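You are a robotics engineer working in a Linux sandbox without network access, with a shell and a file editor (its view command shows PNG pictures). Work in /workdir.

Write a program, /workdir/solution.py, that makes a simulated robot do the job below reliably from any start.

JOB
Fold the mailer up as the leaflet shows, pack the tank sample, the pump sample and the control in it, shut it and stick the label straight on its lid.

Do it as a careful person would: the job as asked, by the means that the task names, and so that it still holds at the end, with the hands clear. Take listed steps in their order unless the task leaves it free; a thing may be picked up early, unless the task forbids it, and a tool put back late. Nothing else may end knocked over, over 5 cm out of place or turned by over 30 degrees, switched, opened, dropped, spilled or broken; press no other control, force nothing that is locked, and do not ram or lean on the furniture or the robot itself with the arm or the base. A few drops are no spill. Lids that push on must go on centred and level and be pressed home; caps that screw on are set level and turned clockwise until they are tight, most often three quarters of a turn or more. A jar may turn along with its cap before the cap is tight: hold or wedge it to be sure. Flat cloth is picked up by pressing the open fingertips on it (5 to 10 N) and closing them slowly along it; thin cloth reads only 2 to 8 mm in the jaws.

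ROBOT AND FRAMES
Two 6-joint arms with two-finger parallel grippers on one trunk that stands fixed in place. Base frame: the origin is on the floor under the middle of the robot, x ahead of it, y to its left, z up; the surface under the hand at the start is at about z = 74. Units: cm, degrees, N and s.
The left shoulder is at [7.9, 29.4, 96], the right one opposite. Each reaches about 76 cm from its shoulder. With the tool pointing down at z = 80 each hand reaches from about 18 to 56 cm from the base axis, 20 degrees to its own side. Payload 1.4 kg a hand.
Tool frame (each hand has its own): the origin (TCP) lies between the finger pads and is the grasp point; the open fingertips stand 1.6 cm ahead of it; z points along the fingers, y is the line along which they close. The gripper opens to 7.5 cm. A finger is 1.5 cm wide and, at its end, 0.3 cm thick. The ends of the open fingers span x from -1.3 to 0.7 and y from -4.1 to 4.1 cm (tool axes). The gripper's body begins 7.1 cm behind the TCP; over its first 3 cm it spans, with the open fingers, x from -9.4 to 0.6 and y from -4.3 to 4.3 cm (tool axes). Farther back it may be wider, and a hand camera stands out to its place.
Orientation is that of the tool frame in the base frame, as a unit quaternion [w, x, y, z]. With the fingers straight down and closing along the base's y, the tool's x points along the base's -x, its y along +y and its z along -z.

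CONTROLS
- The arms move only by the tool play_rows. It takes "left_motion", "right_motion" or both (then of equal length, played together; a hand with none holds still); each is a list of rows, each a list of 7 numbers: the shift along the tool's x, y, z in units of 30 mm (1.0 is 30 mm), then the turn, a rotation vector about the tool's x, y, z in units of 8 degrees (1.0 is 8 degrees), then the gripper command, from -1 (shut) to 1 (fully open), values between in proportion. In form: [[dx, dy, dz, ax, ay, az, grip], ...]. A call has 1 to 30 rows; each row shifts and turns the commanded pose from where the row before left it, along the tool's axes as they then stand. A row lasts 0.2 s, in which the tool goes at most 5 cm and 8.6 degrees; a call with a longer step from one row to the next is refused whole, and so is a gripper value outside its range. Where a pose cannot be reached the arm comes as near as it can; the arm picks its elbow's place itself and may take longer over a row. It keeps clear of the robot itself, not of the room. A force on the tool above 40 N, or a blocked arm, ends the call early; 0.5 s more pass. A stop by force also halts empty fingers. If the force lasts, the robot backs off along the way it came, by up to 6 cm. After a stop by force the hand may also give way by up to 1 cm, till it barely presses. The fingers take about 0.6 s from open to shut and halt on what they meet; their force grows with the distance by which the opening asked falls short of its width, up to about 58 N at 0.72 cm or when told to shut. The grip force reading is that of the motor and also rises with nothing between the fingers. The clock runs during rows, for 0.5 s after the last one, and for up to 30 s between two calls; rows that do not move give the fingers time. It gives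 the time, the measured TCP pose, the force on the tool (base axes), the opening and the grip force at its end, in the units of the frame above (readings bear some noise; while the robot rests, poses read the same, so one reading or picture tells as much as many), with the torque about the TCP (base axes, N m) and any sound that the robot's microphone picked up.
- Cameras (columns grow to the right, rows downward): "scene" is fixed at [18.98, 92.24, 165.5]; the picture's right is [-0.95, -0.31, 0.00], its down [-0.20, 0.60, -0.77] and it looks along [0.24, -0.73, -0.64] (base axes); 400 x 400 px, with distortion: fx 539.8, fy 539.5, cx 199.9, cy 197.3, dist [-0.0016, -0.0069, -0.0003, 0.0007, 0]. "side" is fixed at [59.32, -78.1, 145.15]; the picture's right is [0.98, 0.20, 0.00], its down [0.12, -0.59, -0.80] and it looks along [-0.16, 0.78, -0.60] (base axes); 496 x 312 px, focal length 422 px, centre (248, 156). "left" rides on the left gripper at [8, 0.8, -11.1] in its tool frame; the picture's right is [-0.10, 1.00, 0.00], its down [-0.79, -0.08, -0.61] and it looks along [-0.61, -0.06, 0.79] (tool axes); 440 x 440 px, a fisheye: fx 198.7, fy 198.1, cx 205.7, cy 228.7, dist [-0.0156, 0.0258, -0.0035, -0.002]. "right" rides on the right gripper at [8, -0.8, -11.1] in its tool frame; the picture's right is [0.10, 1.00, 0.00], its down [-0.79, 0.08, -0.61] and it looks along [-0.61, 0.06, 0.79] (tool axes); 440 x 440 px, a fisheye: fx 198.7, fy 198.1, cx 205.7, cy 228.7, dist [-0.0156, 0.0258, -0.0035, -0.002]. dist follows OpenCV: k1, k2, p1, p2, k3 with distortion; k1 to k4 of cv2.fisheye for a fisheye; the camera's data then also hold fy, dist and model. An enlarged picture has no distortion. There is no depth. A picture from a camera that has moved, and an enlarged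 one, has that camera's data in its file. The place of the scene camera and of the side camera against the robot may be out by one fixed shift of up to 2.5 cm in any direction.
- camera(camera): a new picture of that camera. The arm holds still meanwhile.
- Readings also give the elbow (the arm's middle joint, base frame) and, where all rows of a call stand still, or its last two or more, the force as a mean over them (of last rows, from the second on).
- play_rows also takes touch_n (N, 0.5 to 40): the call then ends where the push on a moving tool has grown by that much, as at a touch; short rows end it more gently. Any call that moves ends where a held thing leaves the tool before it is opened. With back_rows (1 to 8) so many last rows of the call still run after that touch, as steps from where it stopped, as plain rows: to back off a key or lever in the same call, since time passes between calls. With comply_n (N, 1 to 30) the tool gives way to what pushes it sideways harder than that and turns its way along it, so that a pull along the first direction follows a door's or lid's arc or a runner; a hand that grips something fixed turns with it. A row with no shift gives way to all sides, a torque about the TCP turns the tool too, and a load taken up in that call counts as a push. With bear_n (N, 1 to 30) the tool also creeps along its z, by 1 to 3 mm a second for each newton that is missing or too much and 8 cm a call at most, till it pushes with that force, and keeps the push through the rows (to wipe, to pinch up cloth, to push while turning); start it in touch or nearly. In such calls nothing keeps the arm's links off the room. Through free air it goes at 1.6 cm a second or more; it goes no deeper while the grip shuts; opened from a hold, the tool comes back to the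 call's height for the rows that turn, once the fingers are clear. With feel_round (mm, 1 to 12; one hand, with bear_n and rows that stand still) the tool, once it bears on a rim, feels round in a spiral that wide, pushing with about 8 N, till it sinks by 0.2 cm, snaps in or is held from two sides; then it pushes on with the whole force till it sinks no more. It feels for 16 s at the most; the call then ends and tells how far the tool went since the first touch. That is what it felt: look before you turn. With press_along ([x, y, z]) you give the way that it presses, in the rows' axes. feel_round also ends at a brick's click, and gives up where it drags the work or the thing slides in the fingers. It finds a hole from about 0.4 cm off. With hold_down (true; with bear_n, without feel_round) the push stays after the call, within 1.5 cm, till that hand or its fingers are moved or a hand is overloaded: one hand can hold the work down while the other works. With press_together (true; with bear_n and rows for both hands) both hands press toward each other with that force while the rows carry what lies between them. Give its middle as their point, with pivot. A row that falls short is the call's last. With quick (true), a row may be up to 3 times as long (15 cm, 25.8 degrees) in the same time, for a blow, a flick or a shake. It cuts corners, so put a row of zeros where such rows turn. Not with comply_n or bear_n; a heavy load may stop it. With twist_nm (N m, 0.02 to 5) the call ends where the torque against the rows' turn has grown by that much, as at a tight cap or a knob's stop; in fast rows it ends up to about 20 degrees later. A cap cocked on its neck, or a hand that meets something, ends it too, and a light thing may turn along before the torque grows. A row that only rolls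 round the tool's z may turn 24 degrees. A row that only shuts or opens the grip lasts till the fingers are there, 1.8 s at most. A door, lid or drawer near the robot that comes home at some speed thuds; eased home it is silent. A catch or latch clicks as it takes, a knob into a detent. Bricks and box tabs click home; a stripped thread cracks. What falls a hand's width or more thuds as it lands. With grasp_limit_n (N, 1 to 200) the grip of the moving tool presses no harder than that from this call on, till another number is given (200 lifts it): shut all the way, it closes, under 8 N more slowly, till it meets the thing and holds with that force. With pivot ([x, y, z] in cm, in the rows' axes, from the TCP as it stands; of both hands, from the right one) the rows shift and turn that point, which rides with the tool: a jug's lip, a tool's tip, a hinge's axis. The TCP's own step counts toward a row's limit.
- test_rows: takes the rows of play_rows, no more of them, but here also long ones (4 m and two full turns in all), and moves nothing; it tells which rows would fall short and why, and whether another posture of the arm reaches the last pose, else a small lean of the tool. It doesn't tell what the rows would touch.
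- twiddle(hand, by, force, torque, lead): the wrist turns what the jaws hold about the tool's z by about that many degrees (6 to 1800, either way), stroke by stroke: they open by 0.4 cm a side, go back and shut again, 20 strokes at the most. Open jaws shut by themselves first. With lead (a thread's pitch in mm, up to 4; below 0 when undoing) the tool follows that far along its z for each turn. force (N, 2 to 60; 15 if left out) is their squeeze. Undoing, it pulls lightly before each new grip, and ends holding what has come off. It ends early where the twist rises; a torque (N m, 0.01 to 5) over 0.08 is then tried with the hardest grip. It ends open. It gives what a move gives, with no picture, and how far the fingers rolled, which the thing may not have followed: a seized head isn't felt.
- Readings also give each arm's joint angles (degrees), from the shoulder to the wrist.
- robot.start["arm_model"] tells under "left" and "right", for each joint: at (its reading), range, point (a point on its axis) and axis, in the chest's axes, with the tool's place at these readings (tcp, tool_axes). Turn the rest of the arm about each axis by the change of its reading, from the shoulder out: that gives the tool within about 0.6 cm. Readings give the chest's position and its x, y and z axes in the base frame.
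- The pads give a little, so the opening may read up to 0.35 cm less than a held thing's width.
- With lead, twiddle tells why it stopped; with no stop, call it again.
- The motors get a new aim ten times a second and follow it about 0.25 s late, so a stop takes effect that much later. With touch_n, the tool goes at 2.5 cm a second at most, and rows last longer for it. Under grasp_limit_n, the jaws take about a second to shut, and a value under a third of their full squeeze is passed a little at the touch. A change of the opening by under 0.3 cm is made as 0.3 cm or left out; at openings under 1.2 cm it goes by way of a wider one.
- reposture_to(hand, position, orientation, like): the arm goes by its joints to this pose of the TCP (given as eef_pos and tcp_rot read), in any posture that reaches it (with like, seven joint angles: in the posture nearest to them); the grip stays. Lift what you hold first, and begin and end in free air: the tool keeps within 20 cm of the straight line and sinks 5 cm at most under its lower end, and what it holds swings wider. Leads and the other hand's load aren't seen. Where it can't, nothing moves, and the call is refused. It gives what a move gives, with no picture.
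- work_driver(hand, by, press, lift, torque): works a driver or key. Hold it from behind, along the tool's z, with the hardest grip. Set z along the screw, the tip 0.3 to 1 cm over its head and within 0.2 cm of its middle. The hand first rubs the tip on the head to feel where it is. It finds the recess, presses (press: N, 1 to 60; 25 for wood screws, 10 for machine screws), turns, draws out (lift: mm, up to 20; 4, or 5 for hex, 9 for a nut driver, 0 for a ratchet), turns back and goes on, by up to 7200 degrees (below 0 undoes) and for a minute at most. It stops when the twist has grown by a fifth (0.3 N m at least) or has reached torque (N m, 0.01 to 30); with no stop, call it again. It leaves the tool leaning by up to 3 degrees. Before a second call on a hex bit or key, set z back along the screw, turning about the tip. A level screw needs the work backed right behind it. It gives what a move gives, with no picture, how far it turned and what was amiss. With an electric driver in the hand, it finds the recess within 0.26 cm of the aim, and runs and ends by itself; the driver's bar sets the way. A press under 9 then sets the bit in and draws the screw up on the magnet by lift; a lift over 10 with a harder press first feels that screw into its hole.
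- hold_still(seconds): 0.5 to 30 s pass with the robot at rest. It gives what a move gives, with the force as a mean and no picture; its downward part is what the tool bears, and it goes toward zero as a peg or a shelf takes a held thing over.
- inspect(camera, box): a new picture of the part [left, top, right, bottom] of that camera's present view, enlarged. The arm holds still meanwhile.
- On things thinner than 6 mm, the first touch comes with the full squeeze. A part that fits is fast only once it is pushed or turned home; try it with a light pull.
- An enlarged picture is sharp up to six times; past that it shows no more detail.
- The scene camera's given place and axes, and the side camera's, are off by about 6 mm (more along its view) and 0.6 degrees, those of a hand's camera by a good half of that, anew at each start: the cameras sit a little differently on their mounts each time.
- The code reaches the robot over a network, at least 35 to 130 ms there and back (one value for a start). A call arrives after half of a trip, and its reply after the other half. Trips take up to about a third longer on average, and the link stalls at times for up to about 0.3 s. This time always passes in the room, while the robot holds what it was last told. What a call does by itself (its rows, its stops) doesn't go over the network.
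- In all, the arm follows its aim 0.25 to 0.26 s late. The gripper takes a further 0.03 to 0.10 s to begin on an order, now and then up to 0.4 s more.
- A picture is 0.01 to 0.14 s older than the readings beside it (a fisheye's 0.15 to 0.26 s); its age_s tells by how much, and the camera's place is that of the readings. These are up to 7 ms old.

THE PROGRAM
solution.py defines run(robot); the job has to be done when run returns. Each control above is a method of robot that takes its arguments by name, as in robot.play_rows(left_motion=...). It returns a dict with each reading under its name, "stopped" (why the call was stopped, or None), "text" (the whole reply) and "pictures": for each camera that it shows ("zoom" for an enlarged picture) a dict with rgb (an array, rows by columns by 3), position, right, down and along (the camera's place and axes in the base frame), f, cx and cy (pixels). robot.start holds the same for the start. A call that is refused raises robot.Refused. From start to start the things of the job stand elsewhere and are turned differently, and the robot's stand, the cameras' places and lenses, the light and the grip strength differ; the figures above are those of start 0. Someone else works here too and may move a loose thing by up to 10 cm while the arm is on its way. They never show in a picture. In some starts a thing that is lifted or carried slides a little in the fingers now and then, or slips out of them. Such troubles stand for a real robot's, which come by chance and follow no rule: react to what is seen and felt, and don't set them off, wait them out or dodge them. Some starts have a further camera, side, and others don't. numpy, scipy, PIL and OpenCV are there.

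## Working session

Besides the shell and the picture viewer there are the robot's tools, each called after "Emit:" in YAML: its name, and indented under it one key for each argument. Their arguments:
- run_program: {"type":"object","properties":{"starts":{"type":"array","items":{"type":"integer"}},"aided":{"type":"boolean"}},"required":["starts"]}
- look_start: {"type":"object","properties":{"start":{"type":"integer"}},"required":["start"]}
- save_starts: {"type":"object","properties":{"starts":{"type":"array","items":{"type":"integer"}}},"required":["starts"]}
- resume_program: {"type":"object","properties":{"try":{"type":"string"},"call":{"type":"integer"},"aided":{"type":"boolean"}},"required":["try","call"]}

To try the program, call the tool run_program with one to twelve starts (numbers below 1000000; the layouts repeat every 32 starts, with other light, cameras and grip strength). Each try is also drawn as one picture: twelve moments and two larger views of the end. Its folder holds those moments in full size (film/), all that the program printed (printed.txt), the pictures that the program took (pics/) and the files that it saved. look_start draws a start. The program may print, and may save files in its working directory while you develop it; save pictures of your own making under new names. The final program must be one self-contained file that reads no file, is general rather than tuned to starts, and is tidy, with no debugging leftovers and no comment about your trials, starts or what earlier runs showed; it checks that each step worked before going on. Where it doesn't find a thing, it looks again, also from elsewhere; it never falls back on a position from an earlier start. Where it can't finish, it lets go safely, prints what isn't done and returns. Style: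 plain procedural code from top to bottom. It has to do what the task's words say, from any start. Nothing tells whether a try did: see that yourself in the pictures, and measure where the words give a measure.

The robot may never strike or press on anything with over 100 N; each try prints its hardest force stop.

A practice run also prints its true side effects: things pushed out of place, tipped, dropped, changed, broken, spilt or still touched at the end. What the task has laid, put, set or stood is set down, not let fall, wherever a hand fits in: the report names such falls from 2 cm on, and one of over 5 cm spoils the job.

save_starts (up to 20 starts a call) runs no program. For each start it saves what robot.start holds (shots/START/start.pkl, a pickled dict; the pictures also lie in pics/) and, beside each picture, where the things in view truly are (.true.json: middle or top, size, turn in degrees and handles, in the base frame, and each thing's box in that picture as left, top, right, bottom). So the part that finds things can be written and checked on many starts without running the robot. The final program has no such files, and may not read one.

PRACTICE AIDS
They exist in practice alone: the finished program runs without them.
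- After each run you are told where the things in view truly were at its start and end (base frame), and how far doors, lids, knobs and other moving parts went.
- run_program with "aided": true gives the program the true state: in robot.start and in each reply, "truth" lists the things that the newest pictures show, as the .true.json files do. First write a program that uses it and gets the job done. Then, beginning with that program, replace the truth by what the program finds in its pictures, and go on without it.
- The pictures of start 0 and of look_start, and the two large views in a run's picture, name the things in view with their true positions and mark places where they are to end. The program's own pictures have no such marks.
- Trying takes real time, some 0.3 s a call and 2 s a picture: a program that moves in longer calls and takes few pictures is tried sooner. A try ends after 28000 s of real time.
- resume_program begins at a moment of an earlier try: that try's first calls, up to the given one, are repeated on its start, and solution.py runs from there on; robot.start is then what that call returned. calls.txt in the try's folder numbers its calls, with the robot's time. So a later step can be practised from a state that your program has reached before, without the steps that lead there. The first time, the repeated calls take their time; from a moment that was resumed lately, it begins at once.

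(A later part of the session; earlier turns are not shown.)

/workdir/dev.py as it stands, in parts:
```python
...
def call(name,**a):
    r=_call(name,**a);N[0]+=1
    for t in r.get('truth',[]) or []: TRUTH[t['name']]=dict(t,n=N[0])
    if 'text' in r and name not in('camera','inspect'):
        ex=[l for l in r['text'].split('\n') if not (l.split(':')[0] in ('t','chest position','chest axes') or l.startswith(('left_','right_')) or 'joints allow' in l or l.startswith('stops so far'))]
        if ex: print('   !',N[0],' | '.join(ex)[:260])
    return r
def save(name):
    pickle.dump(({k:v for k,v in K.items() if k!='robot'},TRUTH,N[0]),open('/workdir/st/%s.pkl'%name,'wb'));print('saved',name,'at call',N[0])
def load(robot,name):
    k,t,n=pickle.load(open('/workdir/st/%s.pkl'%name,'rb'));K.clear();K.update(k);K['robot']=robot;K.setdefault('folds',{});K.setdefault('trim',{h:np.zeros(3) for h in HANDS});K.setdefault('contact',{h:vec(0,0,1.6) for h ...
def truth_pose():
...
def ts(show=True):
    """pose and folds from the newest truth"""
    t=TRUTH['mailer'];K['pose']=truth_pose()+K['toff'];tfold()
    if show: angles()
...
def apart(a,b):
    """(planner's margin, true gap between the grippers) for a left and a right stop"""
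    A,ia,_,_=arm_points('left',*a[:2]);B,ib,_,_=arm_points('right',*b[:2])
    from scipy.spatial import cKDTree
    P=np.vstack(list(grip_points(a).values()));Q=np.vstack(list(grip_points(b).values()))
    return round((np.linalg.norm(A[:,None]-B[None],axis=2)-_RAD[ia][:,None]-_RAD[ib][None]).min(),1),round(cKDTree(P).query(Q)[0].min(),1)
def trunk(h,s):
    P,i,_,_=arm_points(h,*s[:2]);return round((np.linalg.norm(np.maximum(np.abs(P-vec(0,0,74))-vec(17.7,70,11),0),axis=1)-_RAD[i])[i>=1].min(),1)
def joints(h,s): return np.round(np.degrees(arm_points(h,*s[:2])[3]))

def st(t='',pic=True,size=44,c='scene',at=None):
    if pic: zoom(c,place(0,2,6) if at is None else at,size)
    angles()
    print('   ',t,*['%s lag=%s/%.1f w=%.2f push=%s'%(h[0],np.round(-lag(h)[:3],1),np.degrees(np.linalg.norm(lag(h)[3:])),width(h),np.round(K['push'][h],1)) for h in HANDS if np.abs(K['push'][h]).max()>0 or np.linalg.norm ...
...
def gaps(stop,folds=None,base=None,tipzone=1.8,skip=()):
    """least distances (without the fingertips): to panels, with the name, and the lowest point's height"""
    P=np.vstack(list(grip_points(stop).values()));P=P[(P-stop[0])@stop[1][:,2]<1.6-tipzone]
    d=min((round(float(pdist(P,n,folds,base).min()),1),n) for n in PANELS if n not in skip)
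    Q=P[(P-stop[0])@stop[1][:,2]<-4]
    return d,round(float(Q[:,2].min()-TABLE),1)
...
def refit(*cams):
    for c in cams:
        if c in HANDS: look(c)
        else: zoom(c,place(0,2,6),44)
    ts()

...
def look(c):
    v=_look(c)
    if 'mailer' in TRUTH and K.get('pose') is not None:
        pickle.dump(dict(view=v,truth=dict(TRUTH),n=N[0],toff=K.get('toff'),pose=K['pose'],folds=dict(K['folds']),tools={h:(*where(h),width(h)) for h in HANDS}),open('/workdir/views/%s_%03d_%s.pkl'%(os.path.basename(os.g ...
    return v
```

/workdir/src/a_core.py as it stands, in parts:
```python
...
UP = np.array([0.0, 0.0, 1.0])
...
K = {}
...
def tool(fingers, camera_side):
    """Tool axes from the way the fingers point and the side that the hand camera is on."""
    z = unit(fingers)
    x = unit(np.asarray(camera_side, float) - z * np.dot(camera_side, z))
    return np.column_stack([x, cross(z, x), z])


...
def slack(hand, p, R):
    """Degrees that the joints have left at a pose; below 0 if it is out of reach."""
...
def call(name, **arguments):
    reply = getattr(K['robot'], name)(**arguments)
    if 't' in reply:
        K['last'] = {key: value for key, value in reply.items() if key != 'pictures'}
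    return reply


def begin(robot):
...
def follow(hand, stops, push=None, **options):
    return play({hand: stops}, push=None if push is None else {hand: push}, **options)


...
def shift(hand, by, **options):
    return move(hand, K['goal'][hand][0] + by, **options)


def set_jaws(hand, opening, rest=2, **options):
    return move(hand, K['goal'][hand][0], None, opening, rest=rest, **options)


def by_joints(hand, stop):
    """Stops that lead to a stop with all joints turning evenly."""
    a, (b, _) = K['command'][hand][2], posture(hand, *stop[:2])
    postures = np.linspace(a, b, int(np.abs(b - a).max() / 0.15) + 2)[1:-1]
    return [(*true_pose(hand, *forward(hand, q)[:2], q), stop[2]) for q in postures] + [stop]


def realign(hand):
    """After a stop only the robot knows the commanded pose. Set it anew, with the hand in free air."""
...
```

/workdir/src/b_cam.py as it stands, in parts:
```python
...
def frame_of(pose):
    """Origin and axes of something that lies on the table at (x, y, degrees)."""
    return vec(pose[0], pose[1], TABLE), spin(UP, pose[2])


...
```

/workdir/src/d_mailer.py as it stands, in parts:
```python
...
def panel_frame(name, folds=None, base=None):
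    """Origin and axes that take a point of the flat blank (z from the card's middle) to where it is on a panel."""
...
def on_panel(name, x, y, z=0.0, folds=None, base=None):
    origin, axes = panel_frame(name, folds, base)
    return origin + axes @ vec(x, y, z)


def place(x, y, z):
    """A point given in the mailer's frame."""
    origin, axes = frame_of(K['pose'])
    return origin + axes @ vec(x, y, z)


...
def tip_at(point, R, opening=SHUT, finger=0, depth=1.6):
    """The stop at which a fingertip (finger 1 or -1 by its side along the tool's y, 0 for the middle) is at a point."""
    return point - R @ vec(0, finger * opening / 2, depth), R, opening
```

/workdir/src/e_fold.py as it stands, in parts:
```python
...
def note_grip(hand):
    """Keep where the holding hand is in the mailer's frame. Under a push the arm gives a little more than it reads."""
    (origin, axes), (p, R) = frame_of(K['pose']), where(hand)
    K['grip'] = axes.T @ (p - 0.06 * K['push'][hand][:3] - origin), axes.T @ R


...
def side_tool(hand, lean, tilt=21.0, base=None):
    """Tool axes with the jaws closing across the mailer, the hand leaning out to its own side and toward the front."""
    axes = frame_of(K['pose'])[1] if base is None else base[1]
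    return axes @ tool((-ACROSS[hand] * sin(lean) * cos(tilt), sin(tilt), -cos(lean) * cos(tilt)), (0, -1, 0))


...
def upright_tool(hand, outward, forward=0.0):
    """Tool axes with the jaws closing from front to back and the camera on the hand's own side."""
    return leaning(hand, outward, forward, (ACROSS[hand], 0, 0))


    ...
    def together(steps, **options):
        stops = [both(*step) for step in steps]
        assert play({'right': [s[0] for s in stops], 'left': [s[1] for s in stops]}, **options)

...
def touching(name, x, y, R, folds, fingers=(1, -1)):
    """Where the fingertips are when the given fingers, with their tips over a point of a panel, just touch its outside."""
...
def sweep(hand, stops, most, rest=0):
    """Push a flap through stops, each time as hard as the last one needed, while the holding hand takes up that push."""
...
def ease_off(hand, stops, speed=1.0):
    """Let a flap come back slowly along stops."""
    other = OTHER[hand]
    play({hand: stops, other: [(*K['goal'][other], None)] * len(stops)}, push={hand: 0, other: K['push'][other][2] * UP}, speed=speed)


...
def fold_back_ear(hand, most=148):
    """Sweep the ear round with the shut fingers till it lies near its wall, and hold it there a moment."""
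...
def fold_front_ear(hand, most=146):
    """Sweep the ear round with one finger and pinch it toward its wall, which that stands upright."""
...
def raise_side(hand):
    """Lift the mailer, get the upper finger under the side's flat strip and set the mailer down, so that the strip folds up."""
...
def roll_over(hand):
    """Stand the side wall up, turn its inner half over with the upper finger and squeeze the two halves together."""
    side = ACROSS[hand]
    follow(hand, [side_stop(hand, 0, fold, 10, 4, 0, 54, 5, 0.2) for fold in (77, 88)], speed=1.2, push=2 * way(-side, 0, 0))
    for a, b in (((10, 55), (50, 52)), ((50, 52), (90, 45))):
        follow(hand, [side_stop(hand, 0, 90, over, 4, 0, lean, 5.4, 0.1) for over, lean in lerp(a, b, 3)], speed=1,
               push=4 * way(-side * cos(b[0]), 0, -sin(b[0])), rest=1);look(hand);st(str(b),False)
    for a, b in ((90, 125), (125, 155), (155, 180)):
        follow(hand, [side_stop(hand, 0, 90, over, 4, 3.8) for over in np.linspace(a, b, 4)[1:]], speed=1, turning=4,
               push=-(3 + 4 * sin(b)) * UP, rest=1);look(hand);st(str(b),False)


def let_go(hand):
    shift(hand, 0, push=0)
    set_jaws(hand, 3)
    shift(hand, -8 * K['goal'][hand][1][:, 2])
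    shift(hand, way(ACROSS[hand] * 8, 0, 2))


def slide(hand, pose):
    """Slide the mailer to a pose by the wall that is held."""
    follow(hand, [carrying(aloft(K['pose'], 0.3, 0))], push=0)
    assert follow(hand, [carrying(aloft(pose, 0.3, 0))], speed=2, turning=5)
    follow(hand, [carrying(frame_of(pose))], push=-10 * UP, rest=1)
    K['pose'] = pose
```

Emit:
resume_program:
  try: "085_start29"
  call: 139
  aided: true

```text
start 29: the program ran to its end; ended at 229 s after 11 calls; force stops 0; side effects: lab box back is still touched; lab box left dust is still touched; lab box left back ear is still touched; picture: runs/086_start29/film.png
truly, at the start (base frame, cm): mailer middle [39.6, -6.9, 74.1], turned -90.0 degrees; tank sample middle [58.1, 24.5, 75.7], turned -67.0 degrees; mailer inside top [40.0, -6.9, 74.3], turned -90.0 degrees; pump sample middle [47.1, 17.0, 75.7], turned -46.0 degrees; control middle [58.3, 9.7, 75.7], turned 124.0 degrees; label middle [48.1, -35.8, 81.5], turned -74.0 degrees; mailer right outer wall middle [39.6, -18.6, 74.1], turned to -0.0 degrees (shut 90.0, open 0.0); mailer right front ear middle [31.7, -17.6, 74.1], turned to -0.0 degrees (shut 90.0, open 0.0); mailer right wall top middle [39.6, -21.9, 74.1], turned to -0.0 degrees (shut 90.0, open 0.0); red lead middle [38.4, 56.0, 74.2]; mailer right inner wall middle [39.6, -25.0, 74.1], turned to -0.0 degrees (shut 90.0, open 0.0); white lead middle [38.4, 44.0, 74.2]; mailer front wall middle [31.6, -6.9, 74.1], turned to 0.0 degrees (shut 90.0, open 0.0); mailer right back ear middle [47.5, -17.6, 74.1], turned to 0.0 degrees (shut 90.0, open 0.0); mailer back wall middle [47.7, -6.9, 74.1], turned to -0.0 degrees (shut 90.0, open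 0.0); red plug middle [50.4, 53.8, 74.6], turned -90.0 degrees
truly, at the end (base frame, cm): mailer middle [42.7, 1.8, 74.2], turned -89.0 degrees; tank sample middle [58.1, 24.5, 75.7], turned -67.0 degrees; mailer inside top [43.1, 1.8, 74.3], turned -89.0 degrees; pump sample middle [43.1, 25.4, 75.7], turned -37.0 degrees; control middle [54.8, 19.6, 75.7], turned 60.0 degrees; label middle [48.1, -35.8, 81.5], turned -74.0 degrees; mailer right front ear middle [39.9, -6.7, 77.0], turned to 89.4 degrees (shut 90.0, open 0.0); mailer right outer wall middle [42.9, -7.0, 77.1], turned to 89.5 degrees (shut 90.0, open 0.0); mailer right inner wall middle [42.9, -6.3, 77.3], turned to 97.3 degrees (shut 90.0, open 0.0); mailer left back ear middle [47.7, 12.7, 76.9], turned to 1.8 degrees (shut 90.0, open 0.0); mailer right wall top middle [43.0, -6.7, 80.0], turned to 81.9 degrees (shut 90.0, open 0.0); mailer right back ear middle [46.0, -6.6, 77.0], turned to 89.4 degrees (shut 90.0, open 0.0); mailer left lid wing middle [48.2, 11.8, 85.0], turned to 0.7 degrees (shut 90.0, open 0.0); mailer left outer wall middle [42.5, 13.6, 74.2], turned to 0.8 degrees (shut 90.0, open 0.0); mailer front wall middle [37.5, 1.7, 77.1], turned to 88.0 degrees (shut 90.0, open 0.0); mailer left wall top middle [42.4, 16.8, 74.3], turned to 0.1 degrees (shut 90.0, open 0.0)
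truly, parts that move: mailer right outer wall turns from 90 (shut) to 0 (open) degrees: -0 at the start, -0 to 90.4 on the way, 89.5 at the end; mailer right front ear turns from 90 (shut) to 0 (open) degrees: -0 at the start, -0 to 90.2 on the way, 89.4 at the end; mailer right wall top turns from 90 (shut) to 0 (open) degrees: -0 at the start, -0 to 90.6 on the way, 81.9 at the end; mailer right inner wall turns from 90 (shut) to 0 (open) degrees: -0 at the start, -0 to 105.2 on the way, 97.3 at the end; mailer front wall turns from 90 (shut) to 0 (open) degrees: 0 at the start, 0 to 88 on the way, 88 at the end; mailer right back ear turns from 90 (shut) to 0 (open) degrees: 0 at the start, 0 to 90.3 on the way, 89.4 at the end; mailer back wall turns from 90 (shut) to 0 (open) degrees: -0 at the start, -0 to 88 on the way, 86.6 at the end; mailer left back ear turns from 90 (shut) to 0 (open) degrees: -1.2 at the start, -1.2 to 1.8 on the way, 1.8 at the end
   T#141 [42.7, 1.8, 74.2] -89.0 0 Router=90 Rfrontear=90 Rwalltop=75 Rinner=105 front=84 Rbackear=90 ~back=87 Lbackear=2
    light l lag=[0.3 0.4 -0.4]/1.5 w=0.23 push=[0 0 -10 0 0 0] r lag=[0 -0.2 0]/0.5 w=0.89 push=[0 0 0 0 0 0]
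#141  r tip=[8.52 -1.12 1.21] lag=[0.17 -0 -0.04]/0.5 F=[1 -2 1] w=0.89/17N
   T#143 [42.7, 1.8, 74.1] -89.0 0 Router=90 Rfrontear=90 Rwalltop=75 Rinner=105 front=84 Rbackear=90 ~back=87 Lbackear=2
    down10 l lag=[0.3 0.4 -0.4]/1.6 w=0.23 push=[0 0 -10 0 0 0] r lag=[-0.2 0 -0.3]/0.5 w=0.89 push=[0 0 -10 0 0 0]
#143  r tip=[8.38 -1.35 0.93] lag=[0.04 -0.23 -0.32]/0.5 F=[1 -1 12] w=0.89/16N
   ! 144 heard: click
   T#145 [42.7, 1.8, 74.2] -89.0 0 Router=90 Rfrontear=90 Rwalltop=82 Rinner=98 front=86 Rbackear=90 ~back=87 Lbackear=2
    down18 l lag=[0.3 0.5 -0.4]/1.6 w=0.23 push=[0 0 -10 0 0 0] r lag=[-0.3 0 -0.8]/1.5 w=0.92 push=[0 0 -18 0 0 0]
#145  r tip=[8.38 -1.45 0.46] lag=[0.02 -0.31 -0.77]/1.5 F=[3 -4 23] w=0.92/18N
   T#147 [42.7, 1.8, 74.1] -89.0 0 Router=90 Rfrontear=90 Rwalltop=83 Rinner=98 front=86 Rbackear=90 ~back=87 Lbackear=2
    down26 l lag=[0.3 0.5 -0.4]/1.6 w=0.23 push=[0 0 -10 0 0 0] r lag=[-0.7 -0.1 -1.9]/3.5 w=0.92 push=[0 0 -26 0 0 0]
#147  r tip=[8.52 -1.91 -0.66] lag=[0.13 -0.72 -1.87]/3.5 F=[4 -6 33] w=0.92/19N
   T#150 [42.7, 1.8, 74.2] -89.0 0 Router=90 Rfrontear=89 Rwalltop=82 Rinner=97 front=88 Rbackear=89 ~back=87 Lbackear=2
    open l lag=[0.3 0.5 -0.4]/1.6 w=0.23 push=[0 0 -10 0 0 0] r lag=[0.2 0 -0.3]/0.6 w=2.51 push=[0 0 0 0 0 0]
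```

```bash
cd /workdir; python3 - <<'E'
s=open('src/a_core.py').read()
s=s.replace("""if key != 'pictures'}
    return reply""","""if key != 'pictures'}
    K['clicks'] = K.get('clicks', 0) + sum('click' in line for line in reply['text'].split('\\n') if line.startswith('heard'))
    return reply""")
open('src/a_core.py','w').write(s)
s=open('src/e_fold.py').read()
a=s.index('def let_go(hand)')
s=s[:a]+'''def click_home(hand):
    """Squeeze the double wall lightly and slide the fingers down on it, which drags its tab into the slot."""
    clicks = K['clicks']
    set_jaws(hand, 0, grasp_limit_n=10, rest=4)
    for force in (12, 18, 24):
        if K['clicks'] == clicks:
            shift(hand, 0, push=-force * UP, rest=2)
    shift(hand, 0, push=0)
    return K['clicks'] > clicks


def hold_side(hand):
    """Take a finished side wall from above."""
    R = side_tool(hand, 0, 25)
    p = tip_at(place(8.47 * ACROSS[hand], 0, 1.5), R)[0]
    follow(hand, [(p - 7 * R[:, 2], R, 3), (p - R[:, 2], R, 3)], speed=2.5)
    follow(hand, [(p, R, 3), (p, R, 0)], rest=3)
    shift(hand, 0, push=-10 * UP)
    note_grip(hand)


'''+s[a:]
s=s.replace('''    set_jaws(hand, 3)
    shift(hand, -8 * K['goal'][hand][1][:, 2])
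    shift(hand, way(ACROSS[hand] * 8, 0, 2))
''','''    set_jaws(hand, 3, grasp_limit_n=200)
    shift(hand, -8 * K['goal'][hand][1][:, 2])
    realign(hand)
''')
s=s.replace("rest=1);look(hand);st(str(b),False)","rest=1)")
open('src/e_fold.py','w').write(s)
d=open('dev.py').read()
d=d.replace("K.setdefault('folds',{});","K.setdefault('folds',{});K.setdefault('clicks',0);")
open('dev.py','w').write(d)
E
cat > solution.py <<'E'
import sys; sys.path.insert(0,'/workdir')
from dev import *
def run(robot):
    load(robot,'rolledR3');h='right'
    assert click_home(h)
    let_go(h);refit(h)
    hold_side(h);refit(h);st('held',False)
    h='left'
    let_go(h);shift(h,way(-3,-4,8));refit(h);note_grip('right')
    save('rightdone')
    fold_back_ear(h);refit(h)
    fold_front_ear(h);refit(h,'scene');note_grip('right')
    save('earsL3')
    assert K['folds']['left back ear']>70 and K['folds']['left front ear']>70
    raise_side(h);ts()
    save('raisedL3')
    assert K['folds']['left outer']>40
    roll_over(h);refit(h)
    save('rolledL3')
    assert click_home(h)
    let_go(h);refit(h);let_go('right');refit('right','scene')
    save('tray')
E
```

```text
(no output)
```

Emit:
resume_program:
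  try: "085_start29"
  call: 139
  aided: true

```text
start 29: the program ran to its end; ended at 324 s after 74 calls; force stops 0; side effects: none; picture: runs/087_start29/film.png
truly, at the start (base frame, cm): mailer middle [39.6, -6.9, 74.1], turned -90.0 degrees; tank sample middle [58.1, 24.5, 75.7], turned -67.0 degrees; mailer inside top [40.0, -6.9, 74.3], turned -90.0 degrees; pump sample middle [47.1, 17.0, 75.7], turned -46.0 degrees; control middle [58.3, 9.7, 75.7], turned 124.0 degrees; label middle [48.1, -35.8, 81.5], turned -74.0 degrees; mailer right outer wall middle [39.6, -18.6, 74.1], turned to -0.0 degrees (shut 90.0, open 0.0); mailer right front ear middle [31.7, -17.6, 74.1], turned to -0.0 degrees (shut 90.0, open 0.0); mailer right wall top middle [39.6, -21.9, 74.1], turned to -0.0 degrees (shut 90.0, open 0.0); red lead middle [38.4, 56.0, 74.2]; mailer right inner wall middle [39.6, -25.0, 74.1], turned to -0.0 degrees (shut 90.0, open 0.0); white lead middle [38.4, 44.0, 74.2]; mailer front wall middle [31.6, -6.9, 74.1], turned to 0.0 degrees (shut 90.0, open 0.0); mailer right back ear middle [47.5, -17.6, 74.1], turned to 0.0 degrees (shut 90.0, open 0.0); mailer back wall middle [47.7, -6.9, 74.1], turned to -0.0 degrees (shut 90.0, open 0.0); red plug middle [50.4, 53.8, 74.6], turned -90.0 degrees
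truly, at the end (base frame, cm): mailer middle [44.7, 2.5, 74.1], turned -89.0 degrees; tank sample middle [58.1, 24.5, 75.7], turned -67.0 degrees; mailer inside top [45.1, 2.5, 74.3], turned -89.0 degrees; pump sample middle [43.1, 25.4, 75.7], turned -37.0 degrees; control middle [54.8, 19.6, 75.7], turned 60.0 degrees; label middle [48.1, -35.8, 81.5], turned -74.0 degrees; mailer right wall top middle [44.9, -6.1, 80.0], turned to 80.7 degrees (shut 90.0, open 0.0); mailer right front ear middle [42.0, -6.1, 76.9], turned to 89.4 degrees (shut 90.0, open 0.0); mailer left front ear middle [41.6, 10.9, 76.9], turned to 89.4 degrees (shut 90.0, open 0.0); mailer left wall top middle [44.5, 11.0, 80.0], turned to 80.1 degrees (shut 90.0, open 0.0); mailer right inner wall middle [44.9, -5.7, 77.2], turned to 98.5 degrees (shut 90.0, open 0.0); mailer right outer wall middle [44.9, -6.4, 77.1], turned to 89.6 degrees (shut 90.0, open 0.0); mailer front wall middle [39.5, 2.3, 77.0], turned to 89.1 degrees (shut 90.0, open 0.0); mailer left inner wall middle [44.6, 10.6, 77.2], turned to 99.1 degrees (shut 90.0, open 0.0); mailer left outer wall middle [44.5, 11.3, 77.1], turned to 89.6 degrees (shut 90.0, open 0.0); mailer right lid wing middle [50.3, -7.2, 85.0], turned to -0.2 degrees (shut 90.0, open 0.0)
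truly, parts that move: mailer right outer wall turns from 90 (shut) to 0 (open) degrees: -0 at the start, -0 to 90.4 on the way, 89.6 at the end; mailer right front ear turns from 90 (shut) to 0 (open) degrees: -0 at the start, -0 to 90 on the way, 89.4 at the end; mailer right wall top turns from 90 (shut) to 0 (open) degrees: -0 at the start, -0 to 82 on the way, 80.7 at the end; mailer right inner wall turns from 90 (shut) to 0 (open) degrees: -0 at the start, -0 to 105.2 on the way, 98.5 at the end; mailer front wall turns from 90 (shut) to 0 (open) degrees: 0 at the start, 0 to 89.1 on the way, 89.1 at the end; mailer right back ear turns from 90 (shut) to 0 (open) degrees: 0 at the start, 0 to 89.8 on the way, 89.6 at the end; mailer back wall turns from 90 (shut) to 0 (open) degrees: -0 at the start, -0 to 89 on the way, 89 at the end; mailer left back ear turns from 90 (shut) to 0 (open) degrees: 1.6 at the start, 0.5 to 145.7 on the way, 89.4 at the end
1]/0.7 w=0.86 push=[0 0 -10 0 0 0]
   T#158 [42.9, 1.9, 74.1] -88.0 0 Router=90 Rfrontear=90 Rwalltop=82 Rinner=99 front=88 Rbackear=90 back=88
saved rightdone at call 158
   T#170 [42.9, 1.9, 74.1] -88.0 0 Router=90 Rfrontear=90 Rwalltop=82 Rinner=99 front=88 ~Rbackear=90 back=88 Lbackear=146 Llidwing=-2
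    ear l lag=[0 -0.1 0.1]/0.3 w=0.00 push=[0.2 -1.6 -0.7 0 -0.3 0.2] r lag=[-0.2 0.2 -0.1]/0.5 w=0.86 push=[-0.1 1.1 -10 0 0 0]
   T#173 [42.9, 1.9, 74.1] -88.0 0 Router=90 Rfrontear=90 Rwalltop=82 Rinner=99 ~front=88 Rbackear=90 ~back=88 Lbackear=85 Llidwing=-2
   T#178 [43.1, 1.9, 74.1] -88.0 0 Router=90 Rfrontear=90 Rwalltop=82 Rinner=99 front=89 Rbackear=90 ~back=88 Lfrontear=150 Lbackear=85 ~Llidwing=-2
    ear l lag=[0.1 -0.2 0.3]/1.2 w=2.21 push=[0 -1.5 0 0 0 0] r lag=[-0.1 0 -0.1]/0.6 w=0.86 push=[0 0 -10 0 0 0]
   T#182 [43.1, 1.9, 74.1] -88.0 0 Router=90 Rfrontear=90 Rwalltop=82 Rinner=99 front=89 ~Rbackear=90 back=88 Lfrontear=87 ~Lbackear=85 ~Llidwing=-2
saved earsL3 at call 182
   T#186 [42.7, 1.8, 81.8] -88.0 9 Router=90 Rfrontear=89 Rwalltop=81 Rinner=99 front=89 ~Rbackear=90 back=88 ~Lfrontear=87 ~Lbackear=85 ~Llidwing=-2
    lifted l lag=[0.1 0.1 0.2]/0.5 w=5.02 push=[0 0 0 0 0 0] r lag=[-0.1 -0.1 -0.4]/0.9 w=0.86 push=[0 0 0 0 0 0]
   T#190 [42.7, 1.6, 74.2] -89.0 1 Router=90 Rfrontear=90 Rwalltop=82 Rinner=99 front=89 ~Rbackear=90 ~back=88 Louter=63 Lfrontear=87 ~Lbackear=86 Lwalltop=6 Linner=5 Llidwing=-1
    level l lag=[0.1 0.4 0]/0.9 w=5.02 push=[0 0 0 0 0 0] r lag=[-0.5 -0.2 -0.5]/0.9 w=0.86 push=[0 0 -10 0 0 0]
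   T#190 [42.7, 1.6, 74.2] -89.0 1 Router=90 Rfrontear=90 Rwalltop=82 Rinner=99 front=89 ~Rbackear=90 ~back=88 Louter=63 Lfrontear=87 ~Lbackear=86 Lwalltop=6 Linner=5 Llidwing=-1
saved raisedL3 at call 190
   ! 196 stopped in row 8 (left hand): the held thing left the tool; the commanded pose is now the measured one
   T#197 [42.9, 1.4, 74.2] -89.0 0 Router=90 Rfrontear=90 Rwalltop=82 Rinner=98 front=89 ~Rbackear=90 ~back=88 Louter=90 Lfrontear=90 Lbackear=90 Lwalltop=69 Linner=111 ~Llidwing=-1
saved rolledL3 at call 197
   ! 201 heard: click
   T#207 [43.0, 1.4, 74.2] -89.0 0 Router=90 Rfrontear=90 Rwalltop=82 Rinner=99 front=89 ~Rbackear=90 ~back=88 Louter=90 Lfrontear=89 ~Lbackear=89 Lwalltop=80 Linner=99 ~Llidwing=-1
   T#213 [44.7, 2.5, 74.1] -89.0 0 Router=90 Rfrontear=89 Rwalltop=81 Rinner=98 front=89 ~Rbackear=90 ~back=89 Louter=90 Lfrontear=89 ~Lbackear=89 Lwalltop=80 Linner=99 ~Llidwing=-1
saved tray at call 213
```

View /workdir/runs/087_start29/film.png

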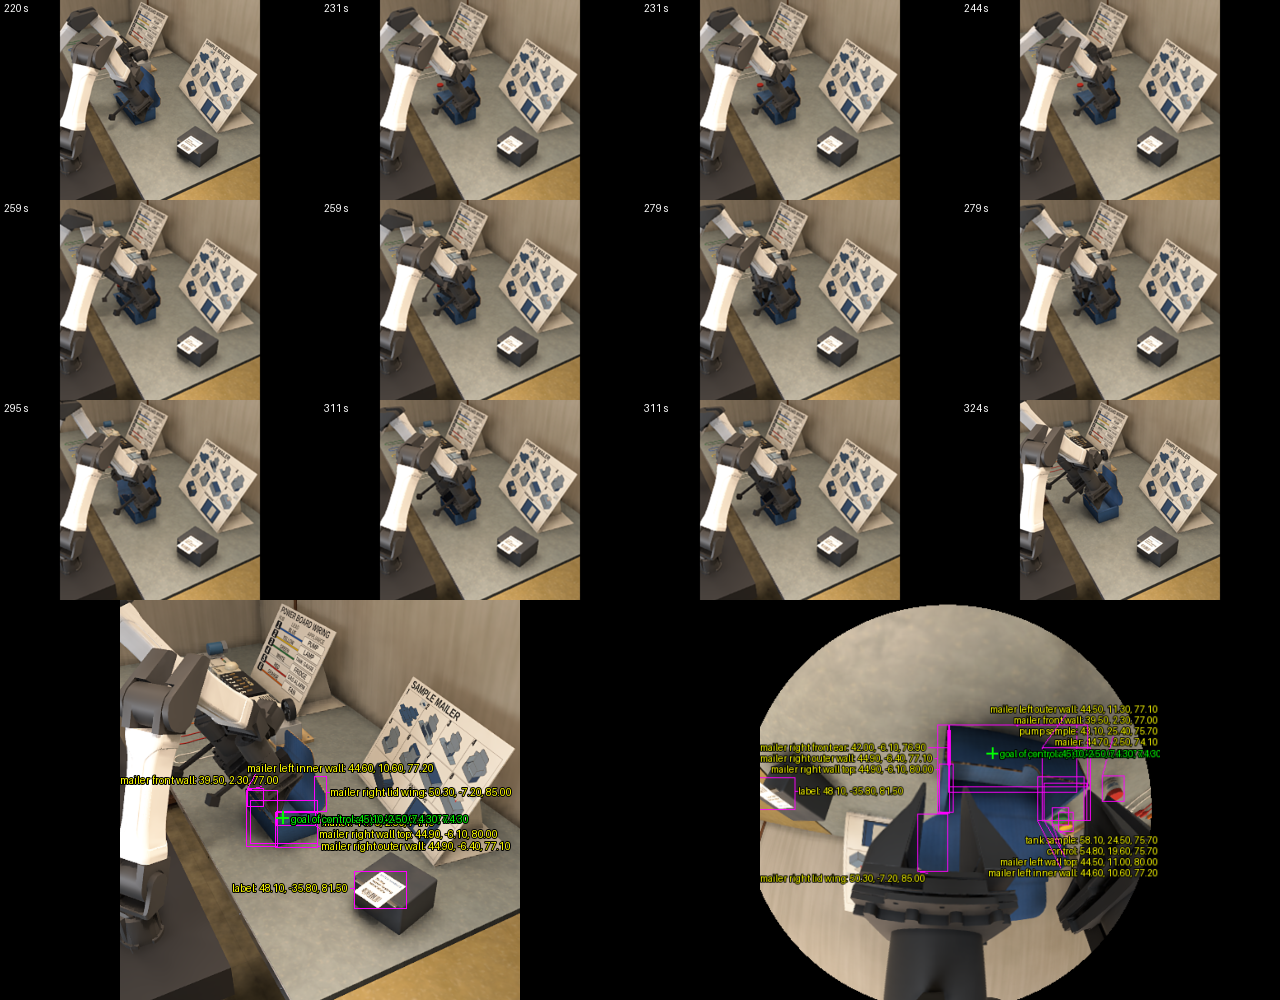

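```bash
cd /workdir; cp -r src src_v2; python3 -c "
import json
for t in json.load(open('shots/29/pics/000_scene.true.json')) if isinstance(json.load(open('shots/29/pics/000_scene.true.json')),list) else json.load(open('shots/29/pics/000_scene.true.json'))['things']:
    if not t['name'].startswith('mailer ') or 'inside' in t['name'] or 'lid' in t['name'] or 'tuck' in t['name']:
        if 'lead' not in t['name'] and 'plug' not in t['name']: print(t)
" | cut -c1-330; ls pics v | head -50
```

```text
{'name': 'mailer', 'centre': [39.6, -6.9, 74.1], 'size': [17.6, 10.3, 0.3], 'yaw': -90.0, 'tilt': 0, 'foot_top_z': [74.0, 74.3], 'box': [122, 221, 196, 278]}
{'name': 'tank sample', 'centre': [58.1, 24.5, 75.7], 'size': [3.6, 3.6, 3.4], 'yaw': -67.0, 'tilt': 0, 'foot_top_z': [74.0, 77.4]}
{'name': 'mailer inside', 'top': [40.0, -6.9, 74.3], 'size': [13.2, 7.6], 'yaw': -90.0}
{'name': 'pump sample', 'centre': [47.1, 17.0, 75.7], 'size': [3.6, 3.6, 3.4], 'yaw': -46.0, 'tilt': 0, 'foot_top_z': [74.0, 77.4], 'box': [139, 177, 146, 193]}
{'name': 'control', 'centre': [58.3, 9.7, 75.7], 'size': [3.6, 3.6, 3.4], 'yaw': 124.0, 'tilt': 0, 'foot_top_z': [74.0, 77.4], 'box': [190, 183, 203, 196]}
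{'name': 'label', 'centre': [48.1, -35.8, 81.5], 'size': [6.0, 8.0, 0.0], 'yaw': -74.0, 'tilt': 0, 'foot_top_z': [81.5, 81.6], 'box': [234, 271, 286, 308]}
pics:

v:
a.png
b.png
cal2.pkl
flat.npy
```

```bash
cd /workdir; cat > src/f_lid.py <<'E'


# ---------------------------------------------------------------- shutting

def tuck_grip(hand, fold, opening=0, out=0.0):
    """The stop at which a hand has the tuck flap's corner between its fingers, from the side."""
    origin, axes = panel_frame('tuck', {'tuck': fold})
    R = axes @ tool((-ACROSS[hand] * cos(38), -sin(38), 0), (0, 1, 0))
    return origin + axes @ vec(5.7 * ACROSS[hand], 23.7, 0) - out * R[:, 2], R, opening


def wing_stop(hand, fold):
    name, R = hand + ' wing', side_tool(hand, 65, np.interp(fold, (30, 140), (0, 30)))
    return tip_at(touching(name, ACROSS[hand] * 11.4, 16.9, R, {name: fold}), R)


def ridge_stop(hand, lid, tuck, forward, reach=3.0, spare=0.0):
    """The stop at which the front fingertip lies on the tuck flap and the rear finger on the lid."""
    folds = {'lid': lid, 'tuck': tuck}
    R = upright_tool(hand, 15, forward)
    front = 1 if R[:, 1] @ way(0, -1, 0) > 0 else -1
    tip = on_panel('tuck', 1.5 * ACROSS[hand], 20.9 + reach, -CARD / 2, folds)
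    origin, axes = panel_frame('lid', folds)
    opening = (axes[:, 2] @ (tip - origin) + CARD / 2) / (axes[:, 2] @ R[:, 1] * front)
    return tip_at(tip, R, opening + spare, front)
E
cat > t.py <<'E'
from dev import *
load(None,'tray')
print(K['folds'])
for X,Y in ((41,0),(38,0),(42,-5)):
  K['pose']=vec(X,Y,-90);o,M=frame_of(K['pose']);print('--',X,Y)
  W={'right wing':88,'left wing':88}
  for h in ('right','left')[:1+(Y==0 and X==41)]:
    for f in (0,50,100):
        s=tuck_grip(h,f);print('tuck',h,f,round(slack(h,*s[:2])),joints(h,s),gaps(s,dict(W,tuck=f),skip=('tuck',)),trunk(h,s))
    for f in (-20,0,50,100,150):
        s=wing_stop(h,f);print('wing',h,f,round(slack(h,*s[:2])),joints(h,s),gaps(s,{h+' wing':f},skip=(h+' wing',)),apart(*[s,tuck_grip(OTHER[h],0)][::ACROSS[OTHER[h]]]))
  h='left'
  for a,f,fw in ((0,100,-5),(0,130,0),(0,170,0),(10,100,0),(30,170,30),(45,140,30),(58,118,25),(68,112,25)):
        s=ridge_stop(h,a,f,fw);print('ridge',a,f,round(s[2],1),round(slack(h,*s[:2])),joints(h,s),gaps(s,dict(W,tuck=f,lid=a)),apart(s,tuck_grip('right',100)))
E
python3 t.py
```

```text
{'front': 89.1, 'back': 89.0, 'lid': 0.0, 'left front ear': 89.4, 'left back ear': 89.4, 'left outer': 89.6, 'left top': 80.1, 'left inner': 99.1, 'right front ear': 89.4, 'right back ear': 89.6, 'right outer': 89.6, 'right top': 80.7, 'right inner': 98.5, 'right wing': -0.2, 'left wing': -1.4, 'tuck': 0.0}
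-- 41 0
tuck right 0 8 [12 33 97 31 39 110] ((1.2, 'lid'), 15.6) 26.4
tuck right 50 14 [15 22 134 -40 50 104] ((1.1, 'lid'), 12.4) 18.3
tuck right 100 0 [16 50 142 -88 54 88] ((0.1, 'right wing'), 10.1) 7.8
wing right -20 15 [4 52 78 38 25 9] ((5.0, 'lid'), 11.5) (np.float64(17.1), np.float64(16.0))
wing right 0 15 [3 49 84 37 25 7] ((5.2, 'lid'), 11.6) (np.float64(17.7), np.float64(16.5))
wing right 50 16 [4 37 107 11 26 21] ((4.8, 'lid'), 11.6) (np.float64(17.1), np.float64(15.9))
wing right 100 28 [10 28 131 -33 38 48] ((2.8, 'lid'), 11.4) (np.float64(14.1), np.float64(13.2))
wing right 150 27 [16 28 136 -52 52 60] ((1.1, 'lid'), 11.0) (np.float64(11.1), np.float64(10.7))
tuck left 0 11 [12 38 90 39 39 107] ((1.2, 'lid'), 15.6) 27.2
tuck left 50 18 [14 26 129 -32 49 100] ((1.1, 'lid'), 12.4) 19.7
tuck left 100 0 [15 51 136 -88 52 85] ((0.1, 'left wing'), 10.1) 10.2
wing left -20 15 [3 57 68 48 25 6] ((5.0, 'lid'), 11.5) (np.float64(17.6), np.float64(16.0))
wing left 0 15 [3 54 75 46 25 4] ((5.2, 'lid'), 11.6) (np.float64(18.1), np.float64(16.5))
wing left 50 16 [4 41 100 20 26 18] ((4.8, 'lid'), 11.6) (np.float64(17.3), np.float64(15.9))
wing left 100 27 [9 31 125 -25 37 45] ((2.8, 'lid'), 11.4) (np.float64(14.6), np.float64(13.2))
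wing left 150 32 [15 31 131 -44 51 57] ((1.1, 'lid'), 11.0) (np.float64(12.1), np.float64(10.7))
ridge 0 100 3.1 0 [34 67 15 88 74 -57] ((1.1, 'tuck'), 20.5) (np.float64(6.9), np.float64(4.5))
ridge 0 130 2.5 14 [35 54 44 74 77 -56] ((0.0, 'lid'), 19.5) (np.float64(5.9), np.float64(3.9))
ridge 0 170 0.8 14 [34 56 42 74 77 -57] ((0.0, 'lid'), 18.3) (np.float64(5.4), np.float64(3.6))
ridge 10 100 3.2 17 [36 48 52 71 77 -55] ((0.9, 'lid'), 20.3) (np.float64(6.2), np.float64(4.3))
ridge 30 170 0.8 62 [45 27 101 21 100 -53] ((0.0, 'lid'), 15.6) (np.float64(4.3), np.float64(4.0))
ridge 45 140 2.3 56 [47 26 107 18 101 -51] ((0.4, 'lid'), 14.0) (np.float64(5.3), np.float64(4.5))
ridge 58 118 3.4 56 [47 27 107 20 97 -49] ((0.9, 'lid'), 12.6) (np.float64(5.4), np.float64(4.0))
ridge 68 112 4.0 54 [48 28 109 17 98 -49] ((0.8, 'tuck'), 11.0) (np.float64(5.4), np.float64(3.2))
-- 38 0
tuck right 0 6 [13 27 107 26 39 112] ((1.2, 'lid'), 15.6) 23.6
tuck right 50 13 [17 18 141 -43 51 105] ((1.1, 'lid'), 12.4) 16.3
tuck right 100 0 [18 49 152 -88 56 87] ((0.1, 'right wing'), 10.1) 4.1
wing right -20 15 [4 46 89 32 25 9] ((5.0, 'lid'), 11.5) (np.float64(17.1), np.float64(16.0))
wing right 0 15 [3 43 94 31 25 8] ((5.2, 'lid'), 11.6) (np.float64(17.7), np.float64(16.5))
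wing right 50 17 [4 32 115 6 27 22] ((4.8, 'lid'), 11.6) (np.float64(17.0), np.float64(15.9))
wing right 100 25 [11 24 138 -37 39 49] ((2.8, 'lid'), 11.4) (np.float64(14.1), np.float64(13.2))
wing right 150 19 [18 25 144 -57 54 61] ((1.1, 'lid'), 11.0) (np.float64(11.0), np.float64(10.7))
ridge 0 100 3.1 9 [36 51 46 79 74 -55] ((1.1, 'tuck'), 20.5) (np.float64(6.7), np.float64(4.5))
ridge 0 130 2.5 21 [37 45 60 67 77 -54] ((0.0, 'lid'), 19.5) (np.float64(5.9), np.float64(3.9))
ridge 0 170 0.8 22 [36 47 58 66 77 -55] ((0.0, 'lid'), 18.3) (np.float64(5.4), np.float64(3.6))
ridge 10 100 3.2 22 [38 41 65 66 78 -53] ((0.9, 'lid'), 20.3) (np.float64(6.2), np.float64(4.3))
ridge 30 170 0.8 56 [48 23 107 20 102 -50] ((0.0, 'lid'), 15.6) (np.float64(4.4), np.float64(4.0))
ridge 45 140 2.3 51 [51 22 112 17 103 -48] ((0.4, 'lid'), 14.0) (np.float64(5.4), np.float64(4.5))
ridge 58 118 3.4 51 [51 23 112 19 99 -46] ((0.9, 'lid'), 12.6) (np.float64(5.5), np.float64(4.0))
ridge 68 112 4.0 49 [51 25 114 15 99 -46] ((0.8, 'tuck'), 11.0) (np.float64(5.5), np.float64(3.2))
-- 42 -5
tuck right 0 19 [5 35 93 42 38 99] ((1.2, 'lid'), 15.6) 27.3
tuck right 50 21 [6 22 133 -34 43 97] ((1.1, 'lid'), 12.4) 19.5
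tuck right 100 0 [7 50 142 -88 45 89] ((0.1, 'right wing'), 10.1) 8.5
wing right -20 15 [-2 58 66 57 25 -6] ((5.0, 'lid'), 11.5) (np.float64(17.4), np.float64(16.0))
wing right 0 15 [-3 55 72 56 25 -8] ((5.2, 'lid'), 11.6) (np.float64(18.0), np.float64(16.5))
wing right 50 15 [-3 41 98 30 25 5] ((4.8, 'lid'), 11.6) (np.float64(17.4), np.float64(15.9))
wing right 100 22 [2 28 127 -21 32 38] ((2.8, 'lid'), 11.4) (np.float64(14.3), np.float64(13.2))
wing right 150 27 [8 28 136 -47 44 54] ((1.1, 'lid'), 11.0) (np.float64(11.3), np.float64(10.7))
ridge 0 100 3.1 -5 [38 71 9 88 75 -53] ((1.1, 'tuck'), 20.5) (np.float64(7.0), np.float64(4.5))
ridge 0 130 2.5 -4 [38 71 10 88 78 -52] ((0.0, 'lid'), 19.5) (np.float64(6.2), np.float64(3.9))
ridge 0 170 0.8 -4 [38 73 10 88 78 -53] ((0.0, 'lid'), 18.3) (np.float64(5.7), np.float64(3.6))
ridge 10 100 3.2 4 [40 64 22 84 78 -51] ((0.9, 'lid'), 20.3) (np.float64(6.5), np.float64(4.3))
ridge 30 170 0.8 61 [49 36 87 27 102 -50] ((0.0, 'lid'), 15.6) (np.float64(4.5), np.float64(4.0))
ridge 45 140 2.3 65 [51 34 93 23 103 -48] ((0.4, 'lid'), 14.0) (np.float64(5.4), np.float64(4.5))
ridge 58 118 3.4 62 [51 35 93 26 99 -46] ((0.9, 'lid'), 12.6) (np.float64(5.5), np.float64(4.0))
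ridge 68 112 4.0 65 [51 36 95 23 99 -46] ((0.8, 'tuck'), 11.0) (np.float64(5.4), np.float64(3.2))
```

```bash
cd /workdir; cat > src/f_lid.py <<'E'


# ---------------------------------------------------------------- shutting

def tuck_grip(hand, fold, opening=0, out=0.0):
    """The stop at which a hand has the tuck flap's corner between its fingers, from the side."""
    origin, axes = panel_frame('tuck', {'tuck': fold})
    R = axes @ tool((-ACROSS[hand] * cos(33), -sin(33), 0), (0, 1, 0))
    return origin + axes @ vec(5.7 * ACROSS[hand], 23.7, 0) - out * R[:, 2], R, opening


def hold_tuck(hand):
    fold = K['folds']['tuck']
    assert follow(hand, by_joints(hand, tuck_grip(hand, fold, 4, 9)) + [tuck_grip(hand, fold, 4, 4)], speed=3)
    assert follow(hand, [tuck_grip(hand, fold, 4), tuck_grip(hand, fold, 0)], speed=1.5, rest=3)
    shift(hand, 0, push=-10 * UP)


def wing_stop(hand, fold):
    name, R = hand + ' wing', side_tool(hand, 60, np.interp(fold, (30, 140), (0, 32)))
    return tip_at(touching(name, ACROSS[hand] * 11.4, 16.9, R, {name: fold}), R)


def fold_wing(hand, most=158):
    """Sweep the lid's wing round with the shut fingers till it lies near the lid, and hold it there a moment."""
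    start = K['folds'].get(hand + ' wing', 0) - 25
    p, R, _ = wing_stop(hand, start)
    assert follow(hand, by_joints(hand, (p - 6 * R[:, 2], R, SHUT)) + [(p - 3 * R[:, 2], R, SHUT), (p, R, SHUT)], speed=3)
    sweep(hand, [wing_stop(hand, fold) for fold in (*np.linspace(start, most, 10)[1:], most)], 10, DWELL);look(hand);st('wing',False)
    ease_off(hand, [wing_stop(hand, fold) for fold in (140, 120, 100, 85, 68)])
    shift(hand, -6 * K['goal'][hand][1][:, 2])


def ridge_stop(hand, lid, tuck, forward, spare=0.0):
    """The stop at which the front fingertip lies on the tuck flap and the rear finger on the lid."""
    folds = {'lid': lid, 'tuck': tuck}
    R = upright_tool(hand, 22, forward)
    front = 1 if R[:, 1] @ way(0, -1, 0) > 0 else -1
    tip = on_panel('tuck', 0.5 * ACROSS[hand], 24, -CARD / 2 - 0.2 * sin(tuck), folds)
    origin, axes = panel_frame('lid', folds)
    opening = (axes[:, 2] @ (tip - origin) + CARD / 2) / (axes[:, 2] @ R[:, 1] * front)
    return tip_at(tip, R, opening + spare, front)


def take_ridge(hand):
    """The holding hand folds the tuck flap over; the other one takes flap and lid from above and squeezes them together."""
    other = OTHER[hand]
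    assert follow(other, [tuck_grip(other, fold) for fold in (20, 40, 60, 75, 88)], push=-12 * UP, turning=6);look(other);st('tuck',False)
    p, R, wide = ridge_stop(hand, 0, 88, 0, 1.0)
    assert follow(hand, by_joints(hand, (p + 8 * UP, R, wide)) + [(p + 2 * UP, R, wide)], speed=3)
    follow(hand, [(p, R, wide)], speed=0.7, push=-3 * UP);look(hand);st('on',False)
    shift(other, 0, push=0)
    follow(other, [tuck_grip(other, 88, 1.4)] * 3 + [tuck_grip(other, 88, 1.4, 3), tuck_grip(other, 88, 1.4, 10)], speed=2);look(hand);st('off',False)
    follow(hand, [ridge_stop(hand, 0, tuck, 0, spare) for tuck, spare in ((105, 0.6), (120, 0.2), (135, 0))], speed=0.6, push=-5 * UP, rest=1);look(hand);st('135',False)
    follow(hand, [ridge_stop(hand, 0, tuck, 0) for tuck in (150, 165)], speed=0.6, rest=DWELL);look(hand);st('165',False)


def shut_lid(hand):
    for steps in (((15, 165, 15), (30, 165, 28)), ((38, 150, 30), (46, 135, 28), (54, 122, 25)), ((61, 116, 23), (67, 112, 20))):
        follow(hand, [ridge_stop(hand, *step) for step in steps], speed=0.8, turning=5, push=-6 * UP, rest=1);look(hand);st(str(steps[-1]),False)
    R = upright_tool(hand, 22, 10)
    rear = 1 if R[:, 1] @ way(0, 1, 0) > 0 else -1

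    def press(lid):
        return tip_at(on_panel('lid', 0.5 * ACROSS[hand], 18.3, -CARD / 2 - 0.2, {'lid': lid}), R, 6.5, rear)

    follow(hand, [press(70)], speed=0.6, turning=3, rest=1);look(hand);st('70',False)
    follow(hand, [press(lid) for lid in (77, 84, 90)], speed=0.6, push=-10 * UP, rest=1);look(hand);st('90',False)
    shift(hand, 0, push=-18 * UP, rest=DWELL);look(hand);st('pressed',False)
    shift(hand, 0, push=0)
    shift(hand, 3 * UP, speed=0.6)
    shift(hand, way(0, -3, 10))
E
cat > solution.py <<'E'
import sys; sys.path.insert(0,'/workdir')
from dev import *
def run(robot):
    load(robot,'tray')
    hold_side('right');slide('right',vec(40,1,-90));let_go('right')
    shift('right',way(10,0,3));shift('left',way(-10,0,3));refit('scene')
    K['folds'].update(lid=0,tuck=0)
    save('tray2')
    hold_tuck('left');refit('right')
    fold_wing('right');refit('right')
    hold_tuck('right');let_go('left');refit('left')
    fold_wing('left');refit('left','scene')
    save('winged')
    take_ridge('left')
    save('ridge')
    shut_lid('left');refit('left','scene')
    call('hold_still',seconds=10);refit('left')
    save('shut')
E
```

```text
(no output)
```

Emit:
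resume_program:
  try: "087_start29"
  call: 213
  aided: true

```text
start 29: the program crashed; ended at 344 s after 14 calls; force stops 0; side effects: lab box right roll is still touched; lab box right inner is still touched; picture: runs/088_start29/film.png
truly, at the start (base frame, cm): mailer middle [39.6, -6.9, 74.1], turned -90.0 degrees; tank sample middle [58.1, 24.5, 75.7], turned -67.0 degrees; mailer inside top [40.0, -6.9, 74.3], turned -90.0 degrees; pump sample middle [47.1, 17.0, 75.7], turned -46.0 degrees; control middle [58.3, 9.7, 75.7], turned 124.0 degrees; label middle [48.1, -35.8, 81.5], turned -74.0 degrees; mailer right outer wall middle [39.6, -18.6, 74.1], turned to -0.0 degrees (shut 90.0, open 0.0); mailer right front ear middle [31.7, -17.6, 74.1], turned to -0.0 degrees (shut 90.0, open 0.0); mailer right wall top middle [39.6, -21.9, 74.1], turned to -0.0 degrees (shut 90.0, open 0.0); red lead middle [38.4, 56.0, 74.2]; mailer right inner wall middle [39.6, -25.0, 74.1], turned to -0.0 degrees (shut 90.0, open 0.0); white lead middle [38.4, 44.0, 74.2]; mailer front wall middle [31.6, -6.9, 74.1], turned to 0.0 degrees (shut 90.0, open 0.0); mailer right back ear middle [47.5, -17.6, 74.1], turned to 0.0 degrees (shut 90.0, open 0.0); mailer back wall middle [47.7, -6.9, 74.1], turned to -0.0 degrees (shut 90.0, open 0.0); red plug middle [50.4, 53.8, 74.6], turned -90.0 degrees
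truly, at the end (base frame, cm): mailer middle [40.3, -7.0, 74.1], turned -80.0 degrees; tank sample middle [58.1, 24.5, 75.7], turned -67.0 degrees; mailer inside top [40.7, -6.9, 74.3], turned -80.0 degrees; pump sample middle [43.1, 25.4, 75.7], turned -37.0 degrees; control middle [54.8, 19.6, 75.7], turned 60.0 degrees; label middle [48.1, -35.8, 81.5], turned -74.0 degrees; mailer right wall top middle [41.7, -15.4, 80.0], turned to 81.0 degrees (shut 90.0, open 0.0); mailer right front ear middle [38.8, -15.9, 76.9], turned to 89.4 degrees (shut 90.0, open 0.0); mailer right outer wall middle [41.8, -15.7, 77.1], turned to 89.6 degrees (shut 90.0, open 0.0); mailer right inner wall middle [41.6, -15.0, 77.2], turned to 98.2 degrees (shut 90.0, open 0.0); mailer right lid wing middle [47.1, -15.8, 85.0], turned to -0.2 degrees (shut 90.0, open 0.0); mailer front wall middle [35.2, -7.9, 77.0], turned to 89.3 degrees (shut 90.0, open 0.0); mailer left lid wing middle [43.9, 3.6, 85.0], turned to -1.3 degrees (shut 90.0, open 0.0); mailer lid middle [45.5, -6.1, 84.9], turned to 0.0 degrees (shut 90.0, open 0.0); mailer back wall middle [45.4, -6.1, 77.1], turned to 89.3 degrees (shut 90.0, open 0.0); mailer tuck flap middle [45.6, -6.1, 92.5], turned to -0.2 degrees (shut 90.0, open 0.0)
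truly, parts that move: mailer right outer wall turns from 90 (shut) to 0 (open) degrees: -0 at the start, -0 to 90.4 on the way, 89.6 at the end; mailer right front ear turns from 90 (shut) to 0 (open) degrees: -0 at the start, -0 to 90 on the way, 89.4 at the end; mailer right wall top turns from 90 (shut) to 0 (open) degrees: -0 at the start, -0 to 82 on the way, 81 at the end; mailer right inner wall turns from 90 (shut) to 0 (open) degrees: -0 at the start, -0 to 105.2 on the way, 98.2 at the end; mailer front wall turns from 90 (shut) to 0 (open) degrees: 0 at the start, 0 to 89.3 on the way, 89.3 at the end; mailer right back ear turns from 90 (shut) to 0 (open) degrees: 0 at the start, 0 to 0 on the way, 0 at the end; mailer back wall turns from 90 (shut) to 0 (open) degrees: -0 at the start, -0 to 89.3 on the way, 89.3 at the end; mailer left back ear turns from 90 (shut) to 0 (open) degrees: 1.6 at the start, 0.5 to 145.7 on the way, 89.4 at the end
   ! 222 right hand out of reach, approached as far as the arm can: row 1 (row 1: the arm would meet the other arm; short by 2.1 cm and 0.0 degrees)
   T#226 [40.3, -7.0, 74.1] -80.0 0 Router=90 Rfrontear=89 Rwalltop=81 Rinner=98 front=89 ~Rbackear=90 back=89 ~Louter=90 ~Lfrontear=89 ~Lbackear=89 ~Lwalltop=80 ~Linner=99 Llidwing=-1
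saved tray2 at call 226
   ! 227 left hand out of reach, approached as far as the arm can: row 24 (row 24: joint 6 at its end (1 is at the shoulder); short by 0.7 cm and 6.0 degrees)
Traceback (most recent call last):
  File "solution.py", line 9, in run
    hold_tuck('left');refit('right')
    ~~~~~~~~~^^^^^^^^
  File "/workdir/src/f_lid.py", line 14, in hold_tuck
    assert follow(hand, by_joints(hand, tuck_grip(hand, fold, 4, 9)) + [tuck_grip(hand, fold, 4, 4)], speed=3)
           ~~~~~~^^^^^^^^^^^^^^^^^^^^^^^^^^^^^^^^^^^^^^^^^^^^^^^^^^^^^^^^^^^^^^^^^^^^^^^^^^^^^^^^^^^^^^^^^^^^^
AssertionError
```

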